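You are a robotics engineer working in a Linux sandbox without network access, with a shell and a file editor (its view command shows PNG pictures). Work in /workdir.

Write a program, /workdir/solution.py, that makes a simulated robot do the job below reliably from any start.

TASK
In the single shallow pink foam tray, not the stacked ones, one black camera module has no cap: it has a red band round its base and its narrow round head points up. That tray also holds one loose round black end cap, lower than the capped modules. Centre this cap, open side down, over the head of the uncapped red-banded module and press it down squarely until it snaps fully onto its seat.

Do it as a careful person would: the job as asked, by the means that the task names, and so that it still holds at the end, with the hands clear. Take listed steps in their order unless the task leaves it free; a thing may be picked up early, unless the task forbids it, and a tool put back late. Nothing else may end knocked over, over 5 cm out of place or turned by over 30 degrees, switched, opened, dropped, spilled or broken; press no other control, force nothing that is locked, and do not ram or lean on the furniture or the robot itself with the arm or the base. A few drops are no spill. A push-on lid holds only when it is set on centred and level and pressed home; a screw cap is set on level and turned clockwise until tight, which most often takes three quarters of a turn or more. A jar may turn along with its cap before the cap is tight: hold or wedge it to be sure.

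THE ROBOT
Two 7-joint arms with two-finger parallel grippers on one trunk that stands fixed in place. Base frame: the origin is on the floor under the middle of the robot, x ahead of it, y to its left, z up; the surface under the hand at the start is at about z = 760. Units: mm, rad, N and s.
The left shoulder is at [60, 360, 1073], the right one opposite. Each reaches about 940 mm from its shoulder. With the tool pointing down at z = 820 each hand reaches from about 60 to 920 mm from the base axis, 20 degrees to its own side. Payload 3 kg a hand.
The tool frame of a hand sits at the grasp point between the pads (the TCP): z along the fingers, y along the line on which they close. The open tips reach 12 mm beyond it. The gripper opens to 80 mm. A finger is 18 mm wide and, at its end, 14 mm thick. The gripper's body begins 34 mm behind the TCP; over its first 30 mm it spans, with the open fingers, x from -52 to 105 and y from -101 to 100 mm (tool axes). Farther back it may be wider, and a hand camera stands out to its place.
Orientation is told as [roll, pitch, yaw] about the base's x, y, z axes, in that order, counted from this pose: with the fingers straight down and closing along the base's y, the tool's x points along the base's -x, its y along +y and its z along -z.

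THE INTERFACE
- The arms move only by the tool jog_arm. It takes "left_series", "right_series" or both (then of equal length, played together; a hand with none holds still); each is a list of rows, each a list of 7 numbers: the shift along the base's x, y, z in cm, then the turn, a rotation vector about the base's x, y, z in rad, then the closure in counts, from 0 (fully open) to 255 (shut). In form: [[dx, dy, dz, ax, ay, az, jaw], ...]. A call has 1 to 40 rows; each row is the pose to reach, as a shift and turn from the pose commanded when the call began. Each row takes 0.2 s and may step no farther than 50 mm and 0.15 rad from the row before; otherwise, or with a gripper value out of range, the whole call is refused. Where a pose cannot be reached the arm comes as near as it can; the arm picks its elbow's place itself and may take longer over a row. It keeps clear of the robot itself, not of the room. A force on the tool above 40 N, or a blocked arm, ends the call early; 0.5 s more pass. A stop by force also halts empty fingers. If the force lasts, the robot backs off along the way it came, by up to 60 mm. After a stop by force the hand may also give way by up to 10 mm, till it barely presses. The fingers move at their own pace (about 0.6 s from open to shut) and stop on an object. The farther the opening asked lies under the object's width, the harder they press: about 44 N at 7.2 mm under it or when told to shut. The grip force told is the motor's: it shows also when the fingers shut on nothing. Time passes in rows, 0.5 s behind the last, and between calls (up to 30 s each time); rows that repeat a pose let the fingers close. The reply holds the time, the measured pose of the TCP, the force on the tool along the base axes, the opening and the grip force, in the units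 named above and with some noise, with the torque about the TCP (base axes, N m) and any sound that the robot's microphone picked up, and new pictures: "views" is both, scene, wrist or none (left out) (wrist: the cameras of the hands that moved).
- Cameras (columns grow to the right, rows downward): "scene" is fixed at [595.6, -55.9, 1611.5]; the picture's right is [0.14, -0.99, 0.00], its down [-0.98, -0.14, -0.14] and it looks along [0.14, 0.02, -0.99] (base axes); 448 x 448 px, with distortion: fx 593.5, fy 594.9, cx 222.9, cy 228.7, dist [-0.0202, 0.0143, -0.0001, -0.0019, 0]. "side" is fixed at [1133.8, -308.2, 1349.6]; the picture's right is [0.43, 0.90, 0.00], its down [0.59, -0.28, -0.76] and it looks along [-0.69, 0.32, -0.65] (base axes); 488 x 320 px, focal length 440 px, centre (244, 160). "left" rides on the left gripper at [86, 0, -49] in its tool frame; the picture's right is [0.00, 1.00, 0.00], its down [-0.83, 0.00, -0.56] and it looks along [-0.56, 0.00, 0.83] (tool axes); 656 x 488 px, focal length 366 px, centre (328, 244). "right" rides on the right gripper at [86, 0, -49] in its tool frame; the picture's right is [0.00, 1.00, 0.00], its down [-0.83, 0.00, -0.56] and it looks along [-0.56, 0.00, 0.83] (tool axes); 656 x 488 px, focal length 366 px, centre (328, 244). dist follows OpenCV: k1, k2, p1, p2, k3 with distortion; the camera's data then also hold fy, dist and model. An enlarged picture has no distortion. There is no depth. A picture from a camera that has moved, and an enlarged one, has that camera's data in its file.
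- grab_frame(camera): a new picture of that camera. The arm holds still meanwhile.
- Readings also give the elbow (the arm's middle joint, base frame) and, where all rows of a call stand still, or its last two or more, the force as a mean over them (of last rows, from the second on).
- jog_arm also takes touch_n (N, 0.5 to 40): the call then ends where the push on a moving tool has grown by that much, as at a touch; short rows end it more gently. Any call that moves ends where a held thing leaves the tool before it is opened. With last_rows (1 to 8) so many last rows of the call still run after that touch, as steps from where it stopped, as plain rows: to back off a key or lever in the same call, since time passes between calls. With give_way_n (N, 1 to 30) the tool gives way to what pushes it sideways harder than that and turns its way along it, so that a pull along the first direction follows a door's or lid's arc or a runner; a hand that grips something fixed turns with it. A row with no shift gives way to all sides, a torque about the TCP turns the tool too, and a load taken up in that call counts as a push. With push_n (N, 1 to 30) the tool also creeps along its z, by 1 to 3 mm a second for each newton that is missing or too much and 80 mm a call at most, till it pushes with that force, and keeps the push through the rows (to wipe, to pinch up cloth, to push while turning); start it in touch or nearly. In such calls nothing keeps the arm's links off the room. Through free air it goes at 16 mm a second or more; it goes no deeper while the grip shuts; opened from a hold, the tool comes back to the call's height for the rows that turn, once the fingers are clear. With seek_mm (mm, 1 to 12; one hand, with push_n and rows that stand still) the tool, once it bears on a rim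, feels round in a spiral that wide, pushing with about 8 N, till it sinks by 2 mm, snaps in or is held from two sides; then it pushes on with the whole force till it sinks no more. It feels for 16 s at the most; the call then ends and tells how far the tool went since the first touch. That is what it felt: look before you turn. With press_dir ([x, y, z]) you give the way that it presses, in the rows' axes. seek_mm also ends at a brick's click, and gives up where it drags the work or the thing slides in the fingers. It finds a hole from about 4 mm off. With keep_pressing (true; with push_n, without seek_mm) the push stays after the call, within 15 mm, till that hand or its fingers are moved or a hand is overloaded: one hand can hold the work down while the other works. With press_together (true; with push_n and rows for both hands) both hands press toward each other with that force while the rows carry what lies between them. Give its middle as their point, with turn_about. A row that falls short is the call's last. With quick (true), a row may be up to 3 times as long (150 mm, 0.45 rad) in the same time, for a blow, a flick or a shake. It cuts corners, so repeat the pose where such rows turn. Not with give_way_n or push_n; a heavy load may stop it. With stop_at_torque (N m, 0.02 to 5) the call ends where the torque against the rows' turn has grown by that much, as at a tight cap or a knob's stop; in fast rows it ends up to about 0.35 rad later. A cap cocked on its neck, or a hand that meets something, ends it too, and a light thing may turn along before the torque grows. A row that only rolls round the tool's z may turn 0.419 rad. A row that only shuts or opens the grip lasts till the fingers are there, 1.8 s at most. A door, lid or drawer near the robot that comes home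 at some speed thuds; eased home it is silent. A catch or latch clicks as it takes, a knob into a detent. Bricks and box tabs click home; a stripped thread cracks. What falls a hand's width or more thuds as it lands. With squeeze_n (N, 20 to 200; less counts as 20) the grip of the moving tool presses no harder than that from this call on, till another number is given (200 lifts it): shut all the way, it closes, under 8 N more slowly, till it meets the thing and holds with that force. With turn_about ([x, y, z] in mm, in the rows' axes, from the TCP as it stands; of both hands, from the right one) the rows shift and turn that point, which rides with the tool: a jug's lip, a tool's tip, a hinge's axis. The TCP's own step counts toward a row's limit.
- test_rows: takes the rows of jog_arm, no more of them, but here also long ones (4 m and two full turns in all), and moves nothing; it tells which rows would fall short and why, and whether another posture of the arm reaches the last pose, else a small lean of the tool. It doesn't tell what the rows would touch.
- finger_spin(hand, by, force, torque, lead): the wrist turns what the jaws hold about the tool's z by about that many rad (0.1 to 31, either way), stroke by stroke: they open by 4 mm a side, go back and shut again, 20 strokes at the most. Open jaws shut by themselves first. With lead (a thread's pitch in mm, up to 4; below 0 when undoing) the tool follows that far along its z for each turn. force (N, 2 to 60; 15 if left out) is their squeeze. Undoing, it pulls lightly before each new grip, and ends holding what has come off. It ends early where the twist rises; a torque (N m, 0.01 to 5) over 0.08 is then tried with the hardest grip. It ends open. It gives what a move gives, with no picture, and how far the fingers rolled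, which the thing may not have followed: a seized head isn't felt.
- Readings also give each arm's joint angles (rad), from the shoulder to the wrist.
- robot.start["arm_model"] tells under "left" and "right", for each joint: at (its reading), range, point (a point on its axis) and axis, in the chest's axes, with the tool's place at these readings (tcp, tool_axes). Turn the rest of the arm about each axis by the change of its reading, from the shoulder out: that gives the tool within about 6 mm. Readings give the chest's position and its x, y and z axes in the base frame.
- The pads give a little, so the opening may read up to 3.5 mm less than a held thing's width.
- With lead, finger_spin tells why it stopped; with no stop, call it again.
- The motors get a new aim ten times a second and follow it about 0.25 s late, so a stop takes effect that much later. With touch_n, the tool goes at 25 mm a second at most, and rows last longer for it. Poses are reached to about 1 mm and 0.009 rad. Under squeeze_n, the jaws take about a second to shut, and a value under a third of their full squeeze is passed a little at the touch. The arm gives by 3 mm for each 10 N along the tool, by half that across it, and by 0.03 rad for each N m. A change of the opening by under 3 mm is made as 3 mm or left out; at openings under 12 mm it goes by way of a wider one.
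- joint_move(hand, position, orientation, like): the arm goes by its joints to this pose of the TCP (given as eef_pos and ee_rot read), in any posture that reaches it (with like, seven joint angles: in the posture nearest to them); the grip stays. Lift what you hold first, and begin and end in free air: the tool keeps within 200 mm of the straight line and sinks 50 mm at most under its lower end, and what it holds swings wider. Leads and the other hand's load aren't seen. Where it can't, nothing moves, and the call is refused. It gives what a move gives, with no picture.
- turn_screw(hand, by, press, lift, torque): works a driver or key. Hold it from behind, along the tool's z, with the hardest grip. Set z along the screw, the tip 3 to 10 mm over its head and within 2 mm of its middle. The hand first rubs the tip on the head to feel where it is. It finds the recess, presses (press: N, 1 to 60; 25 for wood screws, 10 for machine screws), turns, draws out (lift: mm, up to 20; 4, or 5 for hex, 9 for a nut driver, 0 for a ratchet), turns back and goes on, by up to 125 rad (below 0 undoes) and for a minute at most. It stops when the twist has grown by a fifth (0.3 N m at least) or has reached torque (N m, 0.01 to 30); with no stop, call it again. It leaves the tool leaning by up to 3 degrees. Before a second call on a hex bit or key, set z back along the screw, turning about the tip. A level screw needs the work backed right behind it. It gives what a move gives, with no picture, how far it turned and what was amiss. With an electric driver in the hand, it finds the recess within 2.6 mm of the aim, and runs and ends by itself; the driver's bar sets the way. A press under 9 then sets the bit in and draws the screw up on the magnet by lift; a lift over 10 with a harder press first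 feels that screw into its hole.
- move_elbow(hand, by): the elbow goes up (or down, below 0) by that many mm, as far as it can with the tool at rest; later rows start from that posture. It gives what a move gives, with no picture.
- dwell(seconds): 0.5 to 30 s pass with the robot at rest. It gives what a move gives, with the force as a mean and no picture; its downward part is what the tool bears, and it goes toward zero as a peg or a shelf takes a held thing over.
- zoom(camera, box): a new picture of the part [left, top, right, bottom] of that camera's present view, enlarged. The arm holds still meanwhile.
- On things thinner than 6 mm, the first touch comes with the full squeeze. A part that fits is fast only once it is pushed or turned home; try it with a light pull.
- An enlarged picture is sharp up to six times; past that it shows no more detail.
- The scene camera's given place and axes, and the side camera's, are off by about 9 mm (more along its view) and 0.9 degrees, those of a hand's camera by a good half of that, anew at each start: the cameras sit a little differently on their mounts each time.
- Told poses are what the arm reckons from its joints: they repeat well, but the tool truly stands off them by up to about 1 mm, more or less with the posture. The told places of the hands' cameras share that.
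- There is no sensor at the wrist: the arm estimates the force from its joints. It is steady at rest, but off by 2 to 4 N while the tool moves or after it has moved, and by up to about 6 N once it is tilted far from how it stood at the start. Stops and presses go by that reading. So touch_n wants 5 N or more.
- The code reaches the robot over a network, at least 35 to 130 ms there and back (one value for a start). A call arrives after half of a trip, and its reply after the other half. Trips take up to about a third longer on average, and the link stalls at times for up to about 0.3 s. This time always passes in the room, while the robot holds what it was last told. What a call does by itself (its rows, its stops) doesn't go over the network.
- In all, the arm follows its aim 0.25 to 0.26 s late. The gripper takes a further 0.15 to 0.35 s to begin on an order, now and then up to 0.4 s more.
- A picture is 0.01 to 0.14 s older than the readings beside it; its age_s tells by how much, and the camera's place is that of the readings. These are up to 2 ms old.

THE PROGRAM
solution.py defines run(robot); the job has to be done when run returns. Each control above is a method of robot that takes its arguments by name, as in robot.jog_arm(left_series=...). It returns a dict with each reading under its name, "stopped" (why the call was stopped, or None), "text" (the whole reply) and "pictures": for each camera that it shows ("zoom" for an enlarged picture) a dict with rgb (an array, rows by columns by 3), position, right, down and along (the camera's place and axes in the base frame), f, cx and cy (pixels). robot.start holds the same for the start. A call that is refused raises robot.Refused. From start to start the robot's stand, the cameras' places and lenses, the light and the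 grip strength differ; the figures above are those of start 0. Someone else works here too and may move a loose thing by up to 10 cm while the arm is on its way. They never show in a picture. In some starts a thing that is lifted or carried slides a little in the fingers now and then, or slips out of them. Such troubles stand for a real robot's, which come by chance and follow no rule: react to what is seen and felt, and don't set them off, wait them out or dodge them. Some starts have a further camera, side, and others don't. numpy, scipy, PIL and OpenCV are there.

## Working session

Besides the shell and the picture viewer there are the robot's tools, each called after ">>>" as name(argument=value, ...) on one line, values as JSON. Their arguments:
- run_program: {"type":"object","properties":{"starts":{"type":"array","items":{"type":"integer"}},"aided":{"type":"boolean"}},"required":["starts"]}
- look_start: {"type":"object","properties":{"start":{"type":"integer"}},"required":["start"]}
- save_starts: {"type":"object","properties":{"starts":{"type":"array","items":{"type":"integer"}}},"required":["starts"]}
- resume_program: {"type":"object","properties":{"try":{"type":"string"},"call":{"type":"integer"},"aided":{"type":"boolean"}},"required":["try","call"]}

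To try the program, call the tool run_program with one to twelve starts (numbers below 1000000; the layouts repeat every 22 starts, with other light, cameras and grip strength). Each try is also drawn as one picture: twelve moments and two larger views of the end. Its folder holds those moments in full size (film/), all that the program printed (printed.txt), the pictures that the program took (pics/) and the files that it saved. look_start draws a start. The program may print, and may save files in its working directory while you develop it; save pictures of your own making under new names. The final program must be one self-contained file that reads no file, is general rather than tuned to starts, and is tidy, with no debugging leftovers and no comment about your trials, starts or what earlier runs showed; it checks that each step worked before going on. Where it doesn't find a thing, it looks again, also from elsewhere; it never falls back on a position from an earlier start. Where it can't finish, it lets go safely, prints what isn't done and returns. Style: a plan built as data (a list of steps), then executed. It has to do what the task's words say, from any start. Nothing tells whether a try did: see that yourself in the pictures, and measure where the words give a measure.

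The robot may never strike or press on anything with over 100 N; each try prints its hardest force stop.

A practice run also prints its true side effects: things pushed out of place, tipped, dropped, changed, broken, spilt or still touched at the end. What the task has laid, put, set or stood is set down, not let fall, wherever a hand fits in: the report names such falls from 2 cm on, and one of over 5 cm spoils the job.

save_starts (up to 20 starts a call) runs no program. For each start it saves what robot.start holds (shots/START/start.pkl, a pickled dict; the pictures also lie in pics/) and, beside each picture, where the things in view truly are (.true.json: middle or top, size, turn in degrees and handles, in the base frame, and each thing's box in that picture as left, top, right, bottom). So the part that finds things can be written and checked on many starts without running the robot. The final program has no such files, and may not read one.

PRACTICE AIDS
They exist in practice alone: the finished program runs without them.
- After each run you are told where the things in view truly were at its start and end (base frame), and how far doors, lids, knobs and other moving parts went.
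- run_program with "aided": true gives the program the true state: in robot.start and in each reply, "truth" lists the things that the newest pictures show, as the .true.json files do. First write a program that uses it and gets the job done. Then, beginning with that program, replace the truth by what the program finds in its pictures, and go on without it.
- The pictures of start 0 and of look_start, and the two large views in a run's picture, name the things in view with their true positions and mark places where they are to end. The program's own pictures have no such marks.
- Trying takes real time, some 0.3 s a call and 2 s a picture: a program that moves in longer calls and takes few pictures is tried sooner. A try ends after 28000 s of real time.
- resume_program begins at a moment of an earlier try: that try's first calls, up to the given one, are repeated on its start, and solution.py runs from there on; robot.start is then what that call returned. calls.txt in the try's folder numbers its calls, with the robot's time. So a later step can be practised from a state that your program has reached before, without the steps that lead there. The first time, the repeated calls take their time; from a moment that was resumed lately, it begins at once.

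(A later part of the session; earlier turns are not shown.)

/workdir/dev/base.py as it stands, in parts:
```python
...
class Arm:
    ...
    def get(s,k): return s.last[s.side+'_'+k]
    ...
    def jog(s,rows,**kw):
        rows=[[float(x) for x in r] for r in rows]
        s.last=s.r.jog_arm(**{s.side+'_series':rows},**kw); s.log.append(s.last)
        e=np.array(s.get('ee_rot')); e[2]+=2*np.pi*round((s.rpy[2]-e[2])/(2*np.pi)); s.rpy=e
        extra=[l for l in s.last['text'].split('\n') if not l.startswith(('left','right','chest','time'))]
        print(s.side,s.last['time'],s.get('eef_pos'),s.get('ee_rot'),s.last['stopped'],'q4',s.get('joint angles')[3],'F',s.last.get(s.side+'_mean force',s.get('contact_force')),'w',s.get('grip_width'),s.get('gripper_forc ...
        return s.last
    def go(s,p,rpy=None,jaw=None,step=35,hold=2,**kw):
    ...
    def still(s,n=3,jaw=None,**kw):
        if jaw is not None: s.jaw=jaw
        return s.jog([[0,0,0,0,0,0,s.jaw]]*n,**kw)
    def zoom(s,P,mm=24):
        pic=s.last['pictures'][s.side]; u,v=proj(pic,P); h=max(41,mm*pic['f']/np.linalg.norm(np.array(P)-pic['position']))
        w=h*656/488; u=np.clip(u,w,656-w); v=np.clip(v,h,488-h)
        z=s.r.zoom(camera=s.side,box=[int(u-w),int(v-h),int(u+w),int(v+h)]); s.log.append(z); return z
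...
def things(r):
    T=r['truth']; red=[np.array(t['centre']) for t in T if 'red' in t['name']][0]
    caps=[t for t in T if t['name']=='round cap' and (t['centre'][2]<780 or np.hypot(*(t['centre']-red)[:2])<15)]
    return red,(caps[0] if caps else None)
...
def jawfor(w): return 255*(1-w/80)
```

View /workdir/dev/a.png

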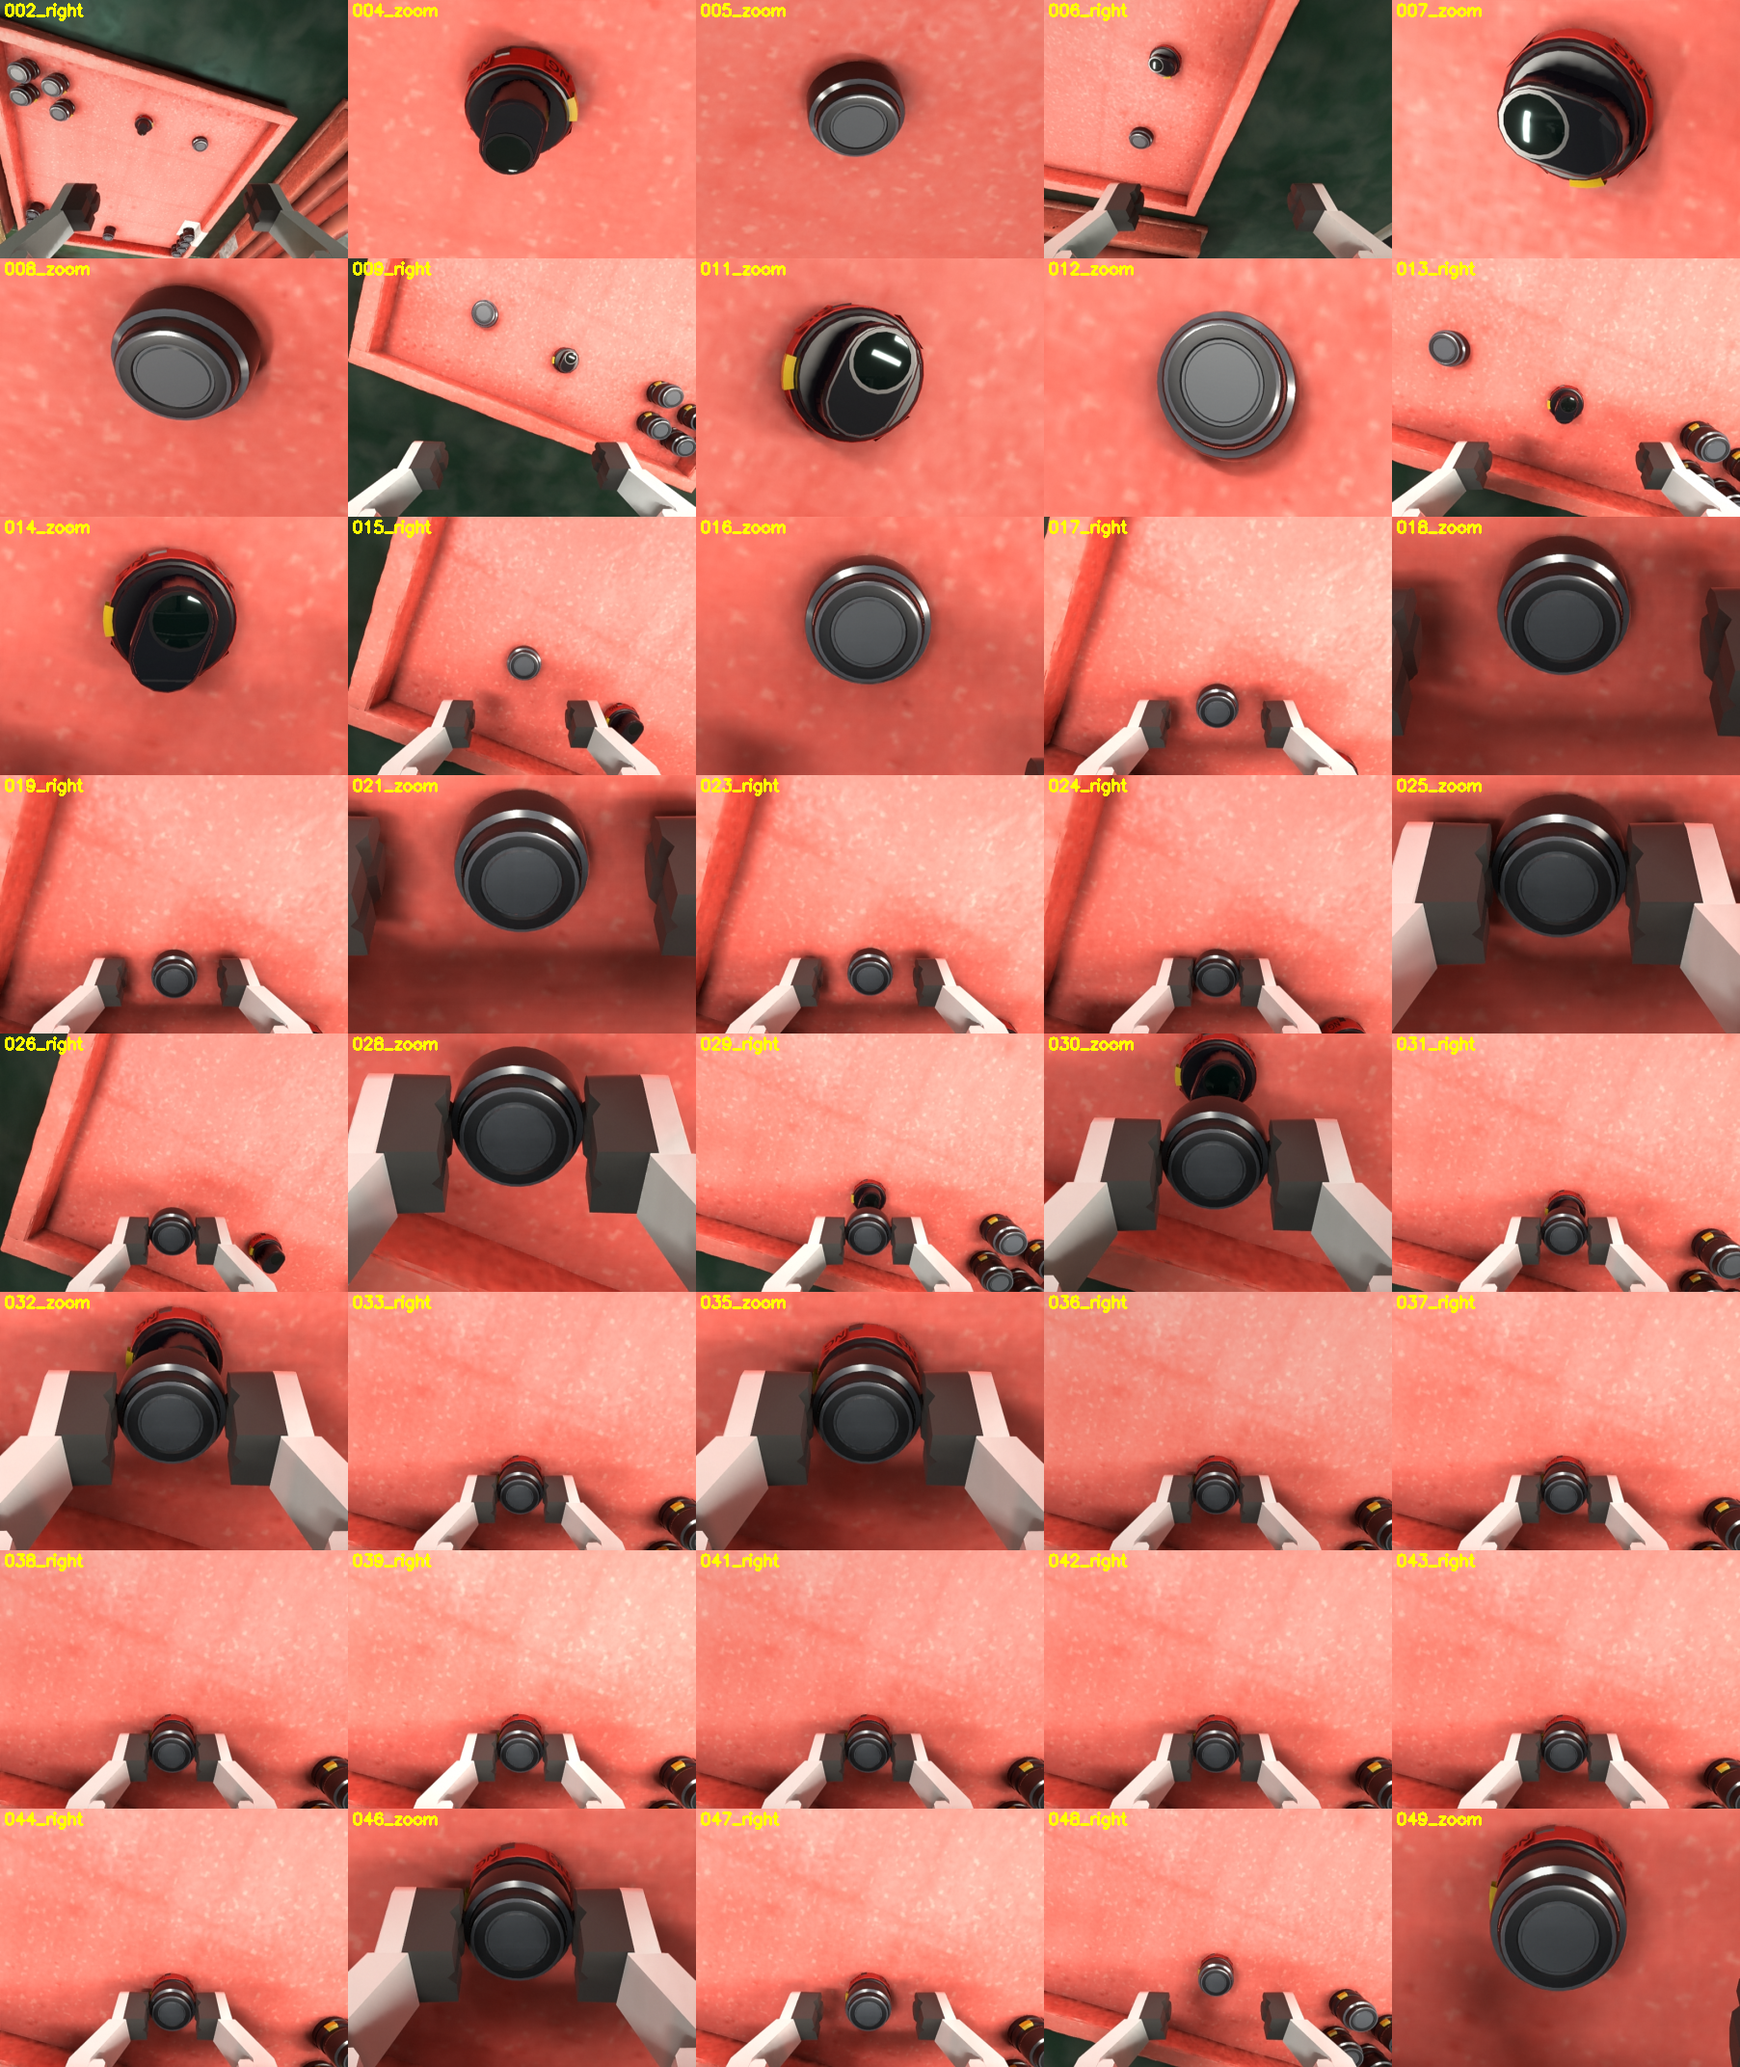

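```bash
cd /workdir; cat runs/003_start0/calls.txt | sed -n 22,34p; cat dev/base.py > solution.py; cat >> solution.py <<'E'
def show(a):
    red,c=things(a.last); print('   ',red,c and (c['centre'],c['tilt'],c['foot_top_z']))
def run(robot):
    a=Arm(robot,'right'); a.jaw=255
    for n in (10,14,18,22,26,30):
        a.still(6,push_n=n,press_dir=[0,0,-1],views='wrist'); show(a)
        print(a.get('contact_force'))
    a.still(5,jaw=jawfor(50),views='wrist'); show(a)
    a.go(a.p+(0,0,40),views='wrist'); show(a); a.zoom([790,-100,780])
    pickle.dump(a.log,open('log.pkl','wb'))
E
```

```text
22 25.4 s zoom
23 27.4 s jog_arm
24 27.4 s zoom
25 29.0 s jog_arm
26 29.1 s zoom
27 30.2 s jog_arm
28 30.3 s zoom
29 34.4 s jog_arm
30 34.5 s zoom
31 35.8 s jog_arm
32 37.2 s jog_arm
33 38.6 s jog_arm
34 39.9 s jog_arm
```

>>> resume_program(try="003_start0", call=29, aided=true)

```text
start 0: the program ran to its end; ended at 49 s after 9 calls; force stops 0; side effects: none; picture: runs/004_start0/film.png
truly, at the start (base frame, mm): red-banded reject module middle [790.0, -100.0, 778.0], turned -90.0 degrees; round cap middle [757.0, -251.0, 785.0], turned 80.0 degrees; round cap middle [764.0, -216.0, 785.0], turned -150.0 degrees; camera module middle [757.0, -251.0, 778.0], turned 80.0 degrees; camera module middle [764.0, -216.0, 778.0], turned -150.0 degrees; round cap middle [800.0, -10.0, 774.0], turned -90.0 degrees; round cap middle [789.0, -253.0, 785.0], turned -140.0 degrees; round cap middle [798.0, -208.0, 785.0], turned -145.0 degrees; camera module middle [789.0, -253.0, 778.0], turned -140.0 degrees; camera module middle [798.0, -208.0, 778.0], turned -145.0 degrees; camera module middle [878.0, -336.0, 823.0], turned -97.0 degrees; camera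 module middle [878.0, -369.0, 823.0], turned -81.0 degrees; foam stacking tray middle [960.0, 377.0, 918.0], turned -90.0 degrees; foam channel tray middle [959.0, 392.0, 953.0], turned -88.0 degrees; foam stacking tray middle [931.0, 359.0, 782.0], turned -88.0 degrees; foam stacking tray middle [964.0, 374.0, 872.0], turned -91.0 degrees
truly, at the end (base frame, mm): red-banded reject module middle [794.0, -99.0, 778.0], turned -90.0 degrees; round cap middle [794.0, -99.0, 785.0], turned -96.0 degrees; round cap middle [799.0, -208.0, 785.0], turned -145.0 degrees; camera module middle [799.0, -208.0, 778.0], turned -145.0 degrees; round cap middle [765.0, -216.0, 785.0], turned -150.0 degrees; camera module middle [765.0, -216.0, 778.0], turned -150.0 degrees; foam work tray middle [931.0, -101.0, 774.0], turned -90.0 degrees; round cap middle [790.0, -253.0, 785.0], turned -140.0 degrees; round cap middle [758.0, -251.0, 785.0], turned 80.0 degrees; camera module middle [790.0, -253.0, 778.0], turned -140.0 degrees; camera module middle [758.0, -251.0, 778.0], turned 80.0 degrees; camera module middle [878.0, -336.0, 823.0], turned -97.0 degrees; camera module middle [912.0, -336.0, 823.0], turned -93.0 degrees; camera module middle [945.0, -336.0, 823.0], turned -93.0 degrees; round cap middle [1042.0, 60.0, 785.0], turned -160.0 degrees; camera module middle [1042.0, 60.0, 778.0], turned -160.0 degrees
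right 36.2 [791.0, -99.2, 795.1] [0.003, 0.356, -2.803] None q4 1.414 F [0.31, -1.7, 8.37] w 24.8 44.2 []
    [791. -99. 778.] ([791.0, -99.0, 785.0], 2, [779.0, 791.0])
[1.0, -1.5, 9.7]
right 38.0 [791.4, -99.3, 794.1] [-0.002, 0.358, -2.803] None q4 1.414 F [1.39, -1.3, 12.28] w 24.8 44.6 ['heard: snap']
    [791. -99. 778.] ([791.0, -99.0, 784.0], 2, [778.0, 790.0])
[2.5, -1.0, 13.3]
right 39.7 [791.9, -99.2, 794.0] [-0.002, 0.36, -2.803] None q4 1.412 F [1.41, -1.49, 17.23] w 24.8 43.7 []
    [792. -99. 777.] ([792.0, -99.0, 784.0], 2, [778.0, 790.0])
[1.9, -1.3, 17.8]
right 41.5 [792.5, -99.1, 794.2] [-0.002, 0.363, -2.803] None q4 1.408 F [1.12, -1.72, 21.36] w 24.8 44.5 []
    [792. -99. 777.] ([792.0, -99.0, 784.0], 2, [778.0, 790.0])
[2.2, -1.4, 22.1]
right 43.3 [793.4, -98.5, 794.0] [0.0, 0.365, -2.803] None q4 1.405 F [0.91, -1.9, 25.16] w 24.8 44.4 []
    [793. -98. 777.] ([793.0, -98.0, 784.0], 2, [778.0, 790.0])
[1.1, -1.8, 25.2]
right 45.0 [793.7, -98.3, 793.7] [0.0, 0.368, -2.803] None q4 1.405 F [1.61, -1.83, 29.14] w 24.8 44.2 []
    [794. -98. 777.] ([793.0, -98.0, 784.0], 1, [778.0, 790.0])
[1.5, -1.8, 30.8]
right 47.8 [794.4, -98.8, 794.4] [0.0, 0.368, -2.803] None q4 1.405 F [0.64, -1.57, -0.78] w 49.6 0.0 []
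    [794. -99. 778.] ([794.0, -99.0, 785.0], 0, [779.0, 790.0])
right 49.2 [789.8, -100.0, 812.0] [-0.004, 0.351, -2.805] None q4 1.44 F [1.5, -1.82, -0.63] w 49.6 0.1 []
    [794. -99. 778.] ([794.0, -99.0, 785.0], 0, [779.0, 790.0])
```

```bash
cd /workdir; python3 - <<'E'
import pickle
L=pickle.load(open('runs/004_start0/log.pkl','rb'))
print({k:v for k,v in L[1].items() if k not in('truth','pictures','text')})
E
cat dev/base.py > solution.py; cat >> solution.py <<'E'
def show(a):
    red,c=things(a.last); r=[t for t in a.last['truth'] if 'red' in t['name']][0]; print('   ',red,r['tilt'],r['yaw'],c and (c['centre'],c['tilt'],c['foot_top_z']))
def run(robot):
    a=Arm(robot,'right'); a.jaw=255; o=a.rpy.copy()
    for off in ((1.5,0),(0,1.5),(-2.5,0),(0,-2.5),(3.5,0),(0,3.5),(-5,0)):
        a.go(a.p+(0,0,0),o,hold=0,views='wrist')
        red,c=things(a.last); print('OFF',off)
        t=np.array([red[0]+off[0],red[1]+off[1]-0.4,808.])
        a.go(t,o); a.go(t,o,views='wrist'); show(a)
        a.go(t-(0,0,14),o,step=1,hold=0,touch_n=6,views='wrist'); show(a)
        a.go(a.p+(0,0,20),o,step=5,views='wrist'); show(a)
E
```

```text
{'stopped': None, 'time': 38.0, 'left_eef_pos': [419.4, 380.1, 1080.0], 'left_ee_rot': [0.0, 0.0, 0.0], 'left_contact_force': [2.2, -0.1, 1.2], 'left_mean force': [2.18, -0.04, 1.21], 'left_torque': [-0.11, 0.3, -0.11], 'left_grip_width': 80.0, 'left_gripper_force': 0.1, 'left_joint angles': [0.059, -0.6, -0.105, 2.62, -0.066, 1.119, 0.002], 'left_elbow': [-50.0, 375.1, 1380.0], 'right_eef_pos': [791.4, -99.3, 794.1], 'right_ee_rot': [-0.002, 0.358, -2.803], 'right_contact_force': [2.5, -1.0, 13.3], 'right_mean force': [1.39, -1.3, 12.28], 'right_torque': [0.55, 0.21, 0.15], 'right_grip_width': 24.8, 'right_gripper_force': 44.6, 'right_joint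 angles': [-0.058, 1.045, 0.489, 1.414, -0.787, 0.492, -2.695], 'right_elbow': [372.0, -339.0, 1168.8], "right joints allow a turn about the tool's z of": [5.76, -1.047], 'chest position': [-0.4, 0.2, 1073.1], 'chest axes': [[1.0, 0.0, 0.0004], [0.0, 1.0, -0.0001], [-0.0004, 0.0001, 1.0]], 'heard': 'snap'}
```

>>> resume_program(try="003_start0", call=25, aided=true)

```text
start 0: the program ran to its end; ended at 81 s after 35 calls; force stops 0; side effects: reject module/cap is still touched; picture: runs/005_start0/film.png
truly, at the start (base frame, mm): red-banded reject module middle [790.0, -100.0, 778.0], turned -90.0 degrees; round cap middle [757.0, -251.0, 785.0], turned 80.0 degrees; round cap middle [764.0, -216.0, 785.0], turned -150.0 degrees; camera module middle [757.0, -251.0, 778.0], turned 80.0 degrees; camera module middle [764.0, -216.0, 778.0], turned -150.0 degrees; round cap middle [800.0, -10.0, 774.0], turned -90.0 degrees; round cap middle [789.0, -253.0, 785.0], turned -140.0 degrees; round cap middle [798.0, -208.0, 785.0], turned -145.0 degrees; camera module middle [789.0, -253.0, 778.0], turned -140.0 degrees; camera module middle [798.0, -208.0, 778.0], turned -145.0 degrees; camera module middle [878.0, -336.0, 823.0], turned -97.0 degrees; camera module middle [878.0, -369.0, 823.0], turned -81.0 degrees; foam stacking tray middle [960.0, 377.0, 918.0], turned -90.0 degrees; foam channel tray middle [959.0, 392.0, 953.0], turned -88.0 degrees; foam stacking tray middle [931.0, 359.0, 782.0], turned -88.0 degrees; foam stacking tray middle [964.0, 374.0, 872.0], turned -91.0 degrees
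truly, at the end (base frame, mm): red-banded reject module middle [792.0, -99.0, 778.0], turned -91.0 degrees; round cap middle [786.0, -100.0, 814.0], turned -96.0 degrees; round cap middle [798.0, -208.0, 785.0], turned -145.0 degrees; camera module middle [798.0, -208.0, 778.0], turned -145.0 degrees; round cap middle [764.0, -216.0, 785.0], turned -150.0 degrees; camera module middle [764.0, -216.0, 778.0], turned -150.0 degrees; foam work tray middle [931.0, -101.0, 774.0], turned -90.0 degrees; round cap middle [789.0, -253.0, 785.0], turned -140.0 degrees; round cap middle [757.0, -251.0, 785.0], turned 80.0 degrees; camera module middle [789.0, -253.0, 778.0], turned -140.0 degrees; camera module middle [757.0, -251.0, 778.0], turned 80.0 degrees; camera module middle [878.0, -336.0, 823.0], turned -97.0 degrees; camera module middle [912.0, -336.0, 823.0], turned -93.0 degrees; camera module middle [945.0, -336.0, 823.0], turned -93.0 degrees; round cap middle [1041.0, 60.0, 785.0], turned -160.0 degrees; camera module middle [1041.0, 60.0, 778.0], turned -160.0 degrees
 as was asked; the commanded pose now lies on the row's line, as far along as the tool got"]
    [792. -99. 778.] 0 -90.0 ([794.0, -99.0, 794.0], 1, [788.0, 800.0])
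right 66.4 [794.7, -99.1, 823.4] [0.0, 0.344, -2.806] None q4 1.419 F [1.29, -1.41, -0.51] w 24.8 43.9 []
    [792. -99. 778.] 0 -90.0 ([794.0, -99.0, 814.0], 2, [807.0, 820.0])
right 67.1 [794.5, -99.0, 823.3] [-0.01, 0.345, -2.801] None q4 1.421 F [1.8, -1.5, -0.1] w 24.8 43.9 []
OFF (0, 3.5)
right 68.3 [792.7, -96.2, 807.9] [0.002, 0.352, -2.796] None q4 1.415 F [0.9, -1.2, -0.68] w 24.8 44.0 []
right 69.4 [791.6, -96.3, 808.1] [-0.011, 0.346, -2.799] None q4 1.415 F [1.24, -2.05, -1.07] w 24.8 44.2 []
    [792. -99. 778.] 0 -90.0 ([791.0, -96.0, 798.0], 1, [792.0, 804.0])
right 71.9 [791.5, -95.8, 803.7] [-0.011, 0.346, -2.799] stopped in row 9 (right hand): the force on the tool changed by as much as was asked; the commanded pose now lies on the row's line, as far along as the tool got q4 1.412 F [0.6, -0.6, 0.4] w 24.8 43.6 ["stopped in row 9 (right hand): the force on the tool changed by as much as was asked; the commanded pose now lies on the row's line, as far along as the tool got"]
    [792. -99. 778.] 0 -90.0 ([791.0, -95.0, 794.0], 1, [788.0, 800.0])
right 73.6 [791.4, -95.8, 823.1] [0.0, 0.344, -2.798] None q4 1.429 F [0.07, -1.56, 0.07] w 24.8 43.8 []
    [792. -99. 778.] 0 -90.0 ([791.0, -95.0, 813.0], 2, [807.0, 819.0])
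right 74.4 [791.4, -95.8, 823.1] [0.0, 0.344, -2.798] None q4 1.429 F [0.2, -1.4, 0.3] w 24.8 44.2 []
OFF (-5, 0)
right 75.6 [787.9, -99.5, 808.5] [-0.007, 0.354, -2.808] None q4 1.449 F [1.99, -0.97, -1.09] w 24.8 44.7 []
right 76.7 [786.9, -98.9, 807.4] [-0.008, 0.346, -2.8] None q4 1.445 F [0.62, -1.9, 0.54] w 24.8 44.4 []
    [792. -99. 778.] 0 -90.0 ([786.0, -98.0, 797.0], 1, [791.0, 803.0])
right 79.5 [787.1, -98.9, 803.7] [-0.012, 0.355, -2.8] stopped in row 11 (right hand): the force on the tool changed by as much as was asked; the commanded pose now lies on the row's line, as far along as the tool got q4 1.445 F [0.0, -0.3, 0.7] w 24.8 44.1 ["stopped in row 11 (right hand): the force on the tool changed by as much as was asked; the commanded pose now lies on the row's line, as far along as the tool got"]
    [792. -99. 778.] 1 -91.0 ([787.0, -98.0, 794.0], 1, [788.0, 800.0])
right 81.2 [786.3, -99.9, 823.5] [0.002, 0.337, -2.796] None q4 1.459 F [0.34, -2.08, -0.91] w 24.8 43.5 []
    [792. -99. 778.] 0 -91.0 ([786.0, -100.0, 814.0], 2, [808.0, 820.0])
```

```bash
cd /workdir; sed -e 's/stopped in row[^q]*q4/STOP q4/' runs/005_start0/printed.txt | cut -c1-130 | grep -v '^right.*None' | head -60
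```

```text
OFF (1.5, 0)
    [ 790. -100.  778.] 0 -90.0 ([791.0, -100.0, 799.0], 2, [793.0, 805.0])
right 34.5 [791.5, -100.0, 803.8] [-0.005, 0.347, -2.801] STOP q4 1.419 F [1.5, -2.0, 1.3] w 24.8 44.0 ["stopped in row 9 (right h
    [ 790. -100.  778.] 0 -90.0 ([791.0, -99.0, 794.0], 2, [788.0, 800.0])
    [ 790. -100.  778.] 0 -90.0 ([791.0, -100.0, 813.0], 2, [807.0, 819.0])
OFF (0, 1.5)
    [ 790. -100.  778.] 0 -90.0 ([790.0, -98.0, 798.0], 2, [792.0, 804.0])
right 42.3 [790.6, -98.2, 803.6] [-0.003, 0.354, -2.799] STOP q4 1.426 F [0.1, -0.9, 0.4] w 24.8 44.1 ["stopped in row 12 (right h
    [ 790. -100.  778.] 0 -90.0 ([790.0, -97.0, 794.0], 2, [787.0, 800.0])
    [ 790. -100.  778.] 0 -90.0 ([790.0, -98.0, 813.0], 2, [807.0, 819.0])
OFF (-2.5, 0)
    [ 790. -100.  778.] 0 -90.0 ([787.0, -99.0, 797.0], 2, [791.0, 803.0])
right 50.0 [788.4, -100.0, 803.7] [-0.007, 0.354, -2.801] STOP q4 1.44 F [1.1, -1.9, -0.1] w 24.8 44.1 ["stopped in row 11 (right 
    [ 791. -100.  778.] 1 -90.0 ([788.0, -99.0, 794.0], 1, [788.0, 800.0])
    [ 791. -100.  778.] 0 -90.0 ([788.0, -100.0, 813.0], 2, [807.0, 819.0])
OFF (0, -2.5)
    [ 791. -100.  778.] 0 -90.0 ([791.0, -102.0, 799.0], 2, [793.0, 805.0])
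right 57.5 [790.9, -102.4, 803.9] [0.002, 0.353, -2.798] STOP q4 1.429 F [0.5, -1.6, 0.2] w 24.8 43.6 ["stopped in row 10 (right h
    [791. -99. 778.] 0 -90.0 ([791.0, -102.0, 794.0], 2, [788.0, 800.0])
    [791. -99. 778.] 0 -91.0 ([791.0, -102.0, 814.0], 1, [808.0, 820.0])
OFF (3.5, 0)
    [791. -99. 778.] 0 -91.0 ([794.0, -99.0, 798.0], 1, [792.0, 804.0])
right 64.6 [794.8, -99.6, 803.9] [-0.01, 0.344, -2.801] STOP q4 1.4 F [0.2, -1.2, 1.5] w 24.8 43.9 ["stopped in row 9 (right hand)
    [792. -99. 778.] 0 -90.0 ([794.0, -99.0, 794.0], 1, [788.0, 800.0])
    [792. -99. 778.] 0 -90.0 ([794.0, -99.0, 814.0], 2, [807.0, 820.0])
OFF (0, 3.5)
    [792. -99. 778.] 0 -90.0 ([791.0, -96.0, 798.0], 1, [792.0, 804.0])
right 71.9 [791.5, -95.8, 803.7] [-0.011, 0.346, -2.799] STOP q4 1.412 F [0.6, -0.6, 0.4] w 24.8 43.6 ["stopped in row 9 (right ha
    [792. -99. 778.] 0 -90.0 ([791.0, -95.0, 794.0], 1, [788.0, 800.0])
    [792. -99. 778.] 0 -90.0 ([791.0, -95.0, 813.0], 2, [807.0, 819.0])
OFF (-5, 0)
    [792. -99. 778.] 0 -90.0 ([786.0, -98.0, 797.0], 1, [791.0, 803.0])
right 79.5 [787.1, -98.9, 803.7] [-0.012, 0.355, -2.8] STOP q4 1.445 F [0.0, -0.3, 0.7] w 24.8 44.1 ["stopped in row 11 (right han
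    [792. -99. 778.] 1 -91.0 ([787.0, -98.0, 794.0], 1, [788.0, 800.0])
    [792. -99. 778.] 0 -91.0 ([786.0, -100.0, 814.0], 2, [808.0, 820.0])
```

```bash
cd /workdir; sed -i "s/if not l.startswith(('left','right','chest','time'))\]/if not l.startswith(('left','right','chest','time','stopped'))]/; s/s.get('ee_rot'),s.last\['stopped'\],/s.get('ee_rot'),(s.last['stopped'] or '')[:90],/" dev/base.py
cat dev/base.py > solution.py; cat >> solution.py <<'E'
def show(a):
    red,c=things(a.last); r=[t for t in a.last['truth'] if 'red' in t['name']][0]; print('   ',red,r['tilt'],r['yaw'],c and (c['centre'],c['tilt'],c['foot_top_z']))
def run(robot):
    a=Arm(robot,'right'); a.jaw=255; o=a.rpy.copy()
    c=a.p
    for d in [(0,0,0)]*2+[(0.3,0,0)]*5+[(-0.3,0,0)]*5+[(0,0.3,0)]*5+[(0,-0.3,0)]*5+[(0,0,-1)]*4+[(0,0,-4)]*3:
        c=c+d
        r=robot.jog_arm(right_series=[[d[0]/10,d[1]/10,d[2]/10,0,0,0,255]]*3); a.last=r
        print(d,np.round(c,1),np.round(a.p-c,1),r['right_ee_rot'],r['right_joint angles'])
    t=np.array([791.5,-99,808.])
    a.go(t,o,views='wrist'); show(a)
    a.go(t-(0,0,14),o,step=1,hold=0,touch_n=6,views='wrist'); show(a)
    a.still(6,push_n=15,seek_mm=3,press_dir=[0,0,-1],views='wrist'); show(a); print(a.last['text'])
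E
```

```text
(no output)
```

>>> resume_program(try="003_start0", call=25, aided=true)

```text
start 0: the program ran to its end; ended at 73 s after 32 calls; force stops 0; side effects: reject module/cap is still touched; picture: runs/006_start0/film.png
truly, at the start (base frame, mm): red-banded reject module middle [790.0, -100.0, 778.0], turned -90.0 degrees; round cap middle [757.0, -251.0, 785.0], turned 80.0 degrees; round cap middle [764.0, -216.0, 785.0], turned -150.0 degrees; camera module middle [757.0, -251.0, 778.0], turned 80.0 degrees; camera module middle [764.0, -216.0, 778.0], turned -150.0 degrees; round cap middle [800.0, -10.0, 774.0], turned -90.0 degrees; round cap middle [789.0, -253.0, 785.0], turned -140.0 degrees; round cap middle [798.0, -208.0, 785.0], turned -145.0 degrees; camera module middle [789.0, -253.0, 778.0], turned -140.0 degrees; camera module middle [798.0, -208.0, 778.0], turned -145.0 degrees; camera module middle [878.0, -336.0, 823.0], turned -97.0 degrees; camera module middle [878.0, -369.0, 823.0], turned -81.0 degrees; foam stacking tray middle [960.0, 377.0, 918.0], turned -90.0 degrees; foam channel tray middle [959.0, 392.0, 953.0], turned -88.0 degrees; foam stacking tray middle [931.0, 359.0, 782.0], turned -88.0 degrees; foam stacking tray middle [964.0, 374.0, 872.0], turned -91.0 degrees
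truly, at the end (base frame, mm): red-banded reject module middle [793.0, -94.0, 779.0], turned -89.0 degrees; round cap middle [793.0, -94.0, 785.0], turned -95.0 degrees; round cap middle [798.0, -208.0, 785.0], turned -145.0 degrees; camera module middle [798.0, -208.0, 778.0], turned -145.0 degrees; round cap middle [764.0, -216.0, 785.0], turned -150.0 degrees; camera module middle [764.0, -216.0, 778.0], turned -150.0 degrees; foam work tray middle [931.0, -101.0, 774.0], turned -90.0 degrees; round cap middle [789.0, -253.0, 785.0], turned -140.0 degrees; camera module middle [789.0, -253.0, 778.0], turned -140.0 degrees; round cap middle [757.0, -251.0, 785.0], turned 80.0 degrees; camera module middle [757.0, -251.0, 778.0], turned 80.0 degrees; camera module middle [878.0, -336.0, 823.0], turned -97.0 degrees; camera module middle [912.0, -336.0, 823.0], turned -93.0 degrees; camera module middle [945.0, -336.0, 823.0], turned -93.0 degrees; round cap middle [1042.0, 60.0, 785.0], turned -160.0 degrees; camera module middle [1042.0, 60.0, 778.0], turned -160.0 degrees
0.089, 0.981, 0.529, 1.449, -0.757, 0.541, -2.721]
(0, 0, -1) [ 790.  -100.5  826.5] [ 0.2  0.5 -0.2] [-0.005, 0.347, -2.8] [-0.087, 0.983, 0.529, 1.449, -0.759, 0.541, -2.721]
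(0, 0, -1) [ 790.  -100.5  825.5] [0.1 0.5 0.2] [-0.005, 0.347, -2.8] [-0.087, 0.984, 0.527, 1.447, -0.759, 0.539, -2.719]
(0, 0, -4) [ 790.  -100.5  821.5] [0.3 0.4 0.2] [-0.005, 0.347, -2.801] [-0.084, 0.991, 0.524, 1.443, -0.761, 0.536, -2.719]
(0, 0, -4) [ 790.  -100.5  817.5] [ 0.3  0.6 -0.1] [-0.005, 0.347, -2.801] [-0.082, 1.0, 0.52, 1.44, -0.764, 0.531, -2.717]
(0, 0, -4) [ 790.  -100.5  813.5] [0.1 0.3 0. ] [-0.005, 0.347, -2.8] [-0.079, 1.007, 0.517, 1.436, -0.768, 0.525, -2.716]
right 63.5 [791.5, -99.1, 808.4] [-0.005, 0.347, -2.8]  q4 1.422 F [0.42, -1.36, -0.07] w 24.8 43.6 []
    [ 790. -100.  778.] 0 -90.0 ([791.0, -98.0, 798.0], 2, [792.0, 804.0])
right 66.2 [791.7, -98.3, 803.7] [-0.005, 0.347, -2.8] stopped in row 10 (right hand): the force on the tool changed by as much as was asked; the q4 1.415 F [1.0, -1.6, 0.5] w 24.8 44.1 []
    [ 790. -100.  778.] 0 -90.0 ([791.0, -98.0, 794.0], 2, [788.0, 800.0])
right 73.0 [793.4, -94.5, 795.3] [-0.005, 0.363, -2.8] stopped in row 6 (right hand): it sank and bears again, or is held from two sides; the com q4 1.401 F [-0.11, -1.6, 7.25] w 24.8 43.9 ['the right tool went since the first touch: [1.5, 4.0, -8.0]', 'heard: snap']
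    [793. -94. 779.] 4 -89.0 ([793.0, -94.0, 785.0], 5, [778.0, 792.0])
time: 73.0
left_eef_pos: [419.8, 379.9, 1079.9]
left_ee_rot: [0.0, 0.0, 0.0]
left_contact_force: [1.8, -0.3, 0.9]
left_mean force: [1.85, 0.01, 0.95]
left_torque: [-0.08, 0.26, -0.13]
left_grip_width: 80.0
left_gripper_force: 0.1
left_joint angles: [0.059, -0.6, -0.105, 2.62, -0.066, 1.119, 0.002]
left_elbow: [-49.9, 375.0, 1379.9]
right_eef_pos: [793.4, -94.5, 795.3]
right_ee_rot: [-0.005, 0.363, -2.8]
right_contact_force: [-0.5, -0.6, 3.0]
right_mean force: [-0.11, -1.6, 7.25]
right_torque: [0.14, 0.01, 0.13]
right_grip_width: 24.8
right_gripper_force: 43.9
right_joint angles: [-0.052, 1.051, 0.492, 1.401, -0.785, 0.492, -2.698]
right_elbow: [372.0, -337.2, 1166.9]
right joints allow a turn about the tool's z of: [5.76, -1.047]
the right tool went since the first touch: [1.5, 4.0, -8.0]
chest position: [-0.1, -0.0, 1073.1]
chest axes: [[1.0, 0.0, 0.0001], [0.0, 1.0, 0.0], [-0.0001, 0.0, 1.0]]
heard: snap
stopped in row 6 (right hand): it sank and bears again, or is held from two sides; the commanded pose is now the measured one
```

```bash
cd /workdir; head -36 runs/006_start0/printed.txt | cut -c1-200
```

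```text
(0, 0, 0) [ 790.  -100.5  829.5] [0.1 0.2 0. ] [-0.005, 0.347, -2.8] [-0.091, 0.977, 0.532, 1.45, -0.756, 0.545, -2.723]
(0, 0, 0) [ 790.  -100.5  829.5] [0.1 0.2 0. ] [-0.005, 0.347, -2.8] [-0.091, 0.977, 0.532, 1.45, -0.756, 0.545, -2.723]
(0.3, 0, 0) [ 790.3 -100.5  829.5] [-0.2  0.2  0. ] [-0.005, 0.347, -2.801] [-0.091, 0.977, 0.532, 1.45, -0.756, 0.545, -2.723]
(0.3, 0, 0) [ 790.6 -100.5  829.5] [-0.5  0.2  0. ] [-0.005, 0.347, -2.801] [-0.091, 0.977, 0.532, 1.45, -0.756, 0.545, -2.723]
(0.3, 0, 0) [ 790.9 -100.5  829.5] [ 0.2  0.4 -0.2] [-0.005, 0.347, -2.8] [-0.089, 0.981, 0.532, 1.445, -0.756, 0.546, -2.724]
(0.3, 0, 0) [ 791.2 -100.5  829.5] [-0.1  0.4 -0.2] [-0.005, 0.347, -2.801] [-0.089, 0.981, 0.532, 1.445, -0.756, 0.546, -2.724]
(0.3, 0, 0) [ 791.5 -100.5  829.5] [-0.4  0.4 -0.2] [-0.005, 0.347, -2.801] [-0.089, 0.981, 0.532, 1.445, -0.756, 0.546, -2.724]
(-0.3, 0, 0) [ 791.2 -100.5  829.5] [-0.1  0.4 -0.2] [-0.005, 0.347, -2.801] [-0.089, 0.981, 0.532, 1.445, -0.756, 0.546, -2.724]
(-0.3, 0, 0) [ 790.9 -100.5  829.5] [ 0.2  0.4 -0.2] [-0.005, 0.347, -2.801] [-0.089, 0.981, 0.532, 1.445, -0.756, 0.546, -2.724]
(-0.3, 0, 0) [ 790.6 -100.5  829.5] [ 0.5  0.4 -0.2] [-0.005, 0.347, -2.801] [-0.089, 0.981, 0.532, 1.445, -0.756, 0.546, -2.724]
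(-0.3, 0, 0) [ 790.3 -100.5  829.5] [-0.1  0.3 -0.1] [-0.005, 0.347, -2.801] [-0.091, 0.977, 0.532, 1.45, -0.756, 0.545, -2.723]
(-0.3, 0, 0) [ 790.  -100.5  829.5] [ 0.1  0.4 -0.1] [-0.005, 0.347, -2.801] [-0.091, 0.977, 0.532, 1.45, -0.756, 0.545, -2.723]
(0, 0.3, 0) [ 790.  -100.2  829.5] [ 0.1  0.1 -0.1] [-0.005, 0.347, -2.801] [-0.091, 0.977, 0.532, 1.45, -0.756, 0.543, -2.723]
(0, 0.3, 0) [790.  -99.9 829.5] [-0.1  1.  -0.2] [-0.005, 0.347, -2.801] [-0.089, 0.979, 0.531, 1.45, -0.756, 0.545, -2.721]
(0, 0.3, 0) [790.  -99.6 829.5] [-0.1  0.7 -0.2] [-0.005, 0.347, -2.8] [-0.089, 0.979, 0.531, 1.45, -0.756, 0.545, -2.721]
(0, 0.3, 0) [790.  -99.3 829.5] [-0.1  0.4 -0.2] [-0.005, 0.347, -2.801] [-0.089, 0.979, 0.531, 1.45, -0.756, 0.545, -2.721]
(0, 0.3, 0) [790.  -99.  829.5] [-0.1  1.  -0.1] [-0.005, 0.347, -2.8] [-0.087, 0.979, 0.531, 1.449, -0.757, 0.545, -2.719]
(0, -0.3, 0) [790.  -99.3 829.5] [-0.1  1.3 -0.1] [-0.005, 0.347, -2.801] [-0.087, 0.979, 0.531, 1.449, -0.757, 0.545, -2.719]
(0, -0.3, 0) [790.  -99.6 829.5] [ 0.   0.4 -0.1] [-0.005, 0.347, -2.801] [-0.089, 0.977, 0.531, 1.45, -0.756, 0.545, -2.721]
(0, -0.3, 0) [790.  -99.9 829.5] [ 0.   0.7 -0.1] [-0.005, 0.347, -2.801] [-0.089, 0.979, 0.531, 1.45, -0.756, 0.545, -2.721]
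(0, -0.3, 0) [ 790.  -100.2  829.5] [ 0.   1.  -0.1] [-0.005, 0.347, -2.801] [-0.089, 0.979, 0.531, 1.45, -0.756, 0.545, -2.721]
(0, -0.3, 0) [ 790.  -100.5  829.5] [0.  0.5 0. ] [-0.005, 0.347, -2.801] [-0.091, 0.977, 0.532, 1.45, -0.756, 0.545, -2.723]
(0, 0, -1) [ 790.  -100.5  828.5] [0.  0.5 0. ] [-0.005, 0.347, -2.8] [-0.089, 0.979, 0.531, 1.45, -0.757, 0.543, -2.721]
(0, 0, -1) [ 790.  -100.5  827.5] [ 0.1  0.4 -0.1] [-0.005, 0.347, -2.801] [-0.089, 0.981, 0.529, 1.449, -0.757, 0.541, -2.721]
(0, 0, -1) [ 790.  -100.5  826.5] [ 0.2  0.5 -0.2] [-0.005, 0.347, -2.8] [-0.087, 0.983, 0.529, 1.449, -0.759, 0.541, -2.721]
(0, 0, -1) [ 790.  -100.5  825.5] [0.1 0.5 0.2] [-0.005, 0.347, -2.8] [-0.087, 0.984, 0.527, 1.447, -0.759, 0.539, -2.719]
(0, 0, -4) [ 790.  -100.5  821.5] [0.3 0.4 0.2] [-0.005, 0.347, -2.801] [-0.084, 0.991, 0.524, 1.443, -0.761, 0.536, -2.719]
(0, 0, -4) [ 790.  -100.5  817.5] [ 0.3  0.6 -0.1] [-0.005, 0.347, -2.801] [-0.082, 1.0, 0.52, 1.44, -0.764, 0.531, -2.717]
(0, 0, -4) [ 790.  -100.5  813.5] [0.1 0.3 0. ] [-0.005, 0.347, -2.8] [-0.079, 1.007, 0.517, 1.436, -0.768, 0.525, -2.716]
right 63.5 [791.5, -99.1, 808.4] [-0.005, 0.347, -2.8]  q4 1.422 F [0.42, -1.36, -0.07] w 24.8 43.6 []
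    [ 790. -100.  778.] 0 -90.0 ([791.0, -98.0, 798.0], 2, [792.0, 804.0])
right 66.2 [791.7, -98.3, 803.7] [-0.005, 0.347, -2.8] stopped in row 10 (right hand): the force on the tool changed by as much as was asked; the q4 1.415 F [1.0, -1.6, 0.5] w 24.8 44.1 []
    [ 790. -100.  778.] 0 -90.0 ([791.0, -98.0, 794.0], 2, [788.0, 800.0])
right 73.0 [793.4, -94.5, 795.3] [-0.005, 0.363, -2.8] stopped in row 6 (right hand): it sank and bears again, or is held from two sides; the com q4 1.401 F [-0.11, -1.6, 7.25] w 24.8 43.9 ['the right
    [793. -94. 779.] 4 -89.0 ([793.0, -94.0, 785.0], 5, [778.0, 792.0])
time: 73.0
```

```bash
cd /workdir; python3 - <<'E'
import cv2,numpy as np
p='runs/003_start0/pics/'
ims=[cv2.imread(p+n+'_zoom.png')[:,130:530] for n in ('004','007','011','014','005','012','021','049')]
ims=[cv2.resize((255*(i/255.)**0.6).astype(np.uint8),None,fx=1.2,fy=1.2,interpolation=cv2.INTER_CUBIC) for i in ims]
cv2.imwrite('dev/a.png',np.vstack([np.hstack(ims[:4]),np.hstack(ims[4:])]))
E
```

```text
(no output)
```

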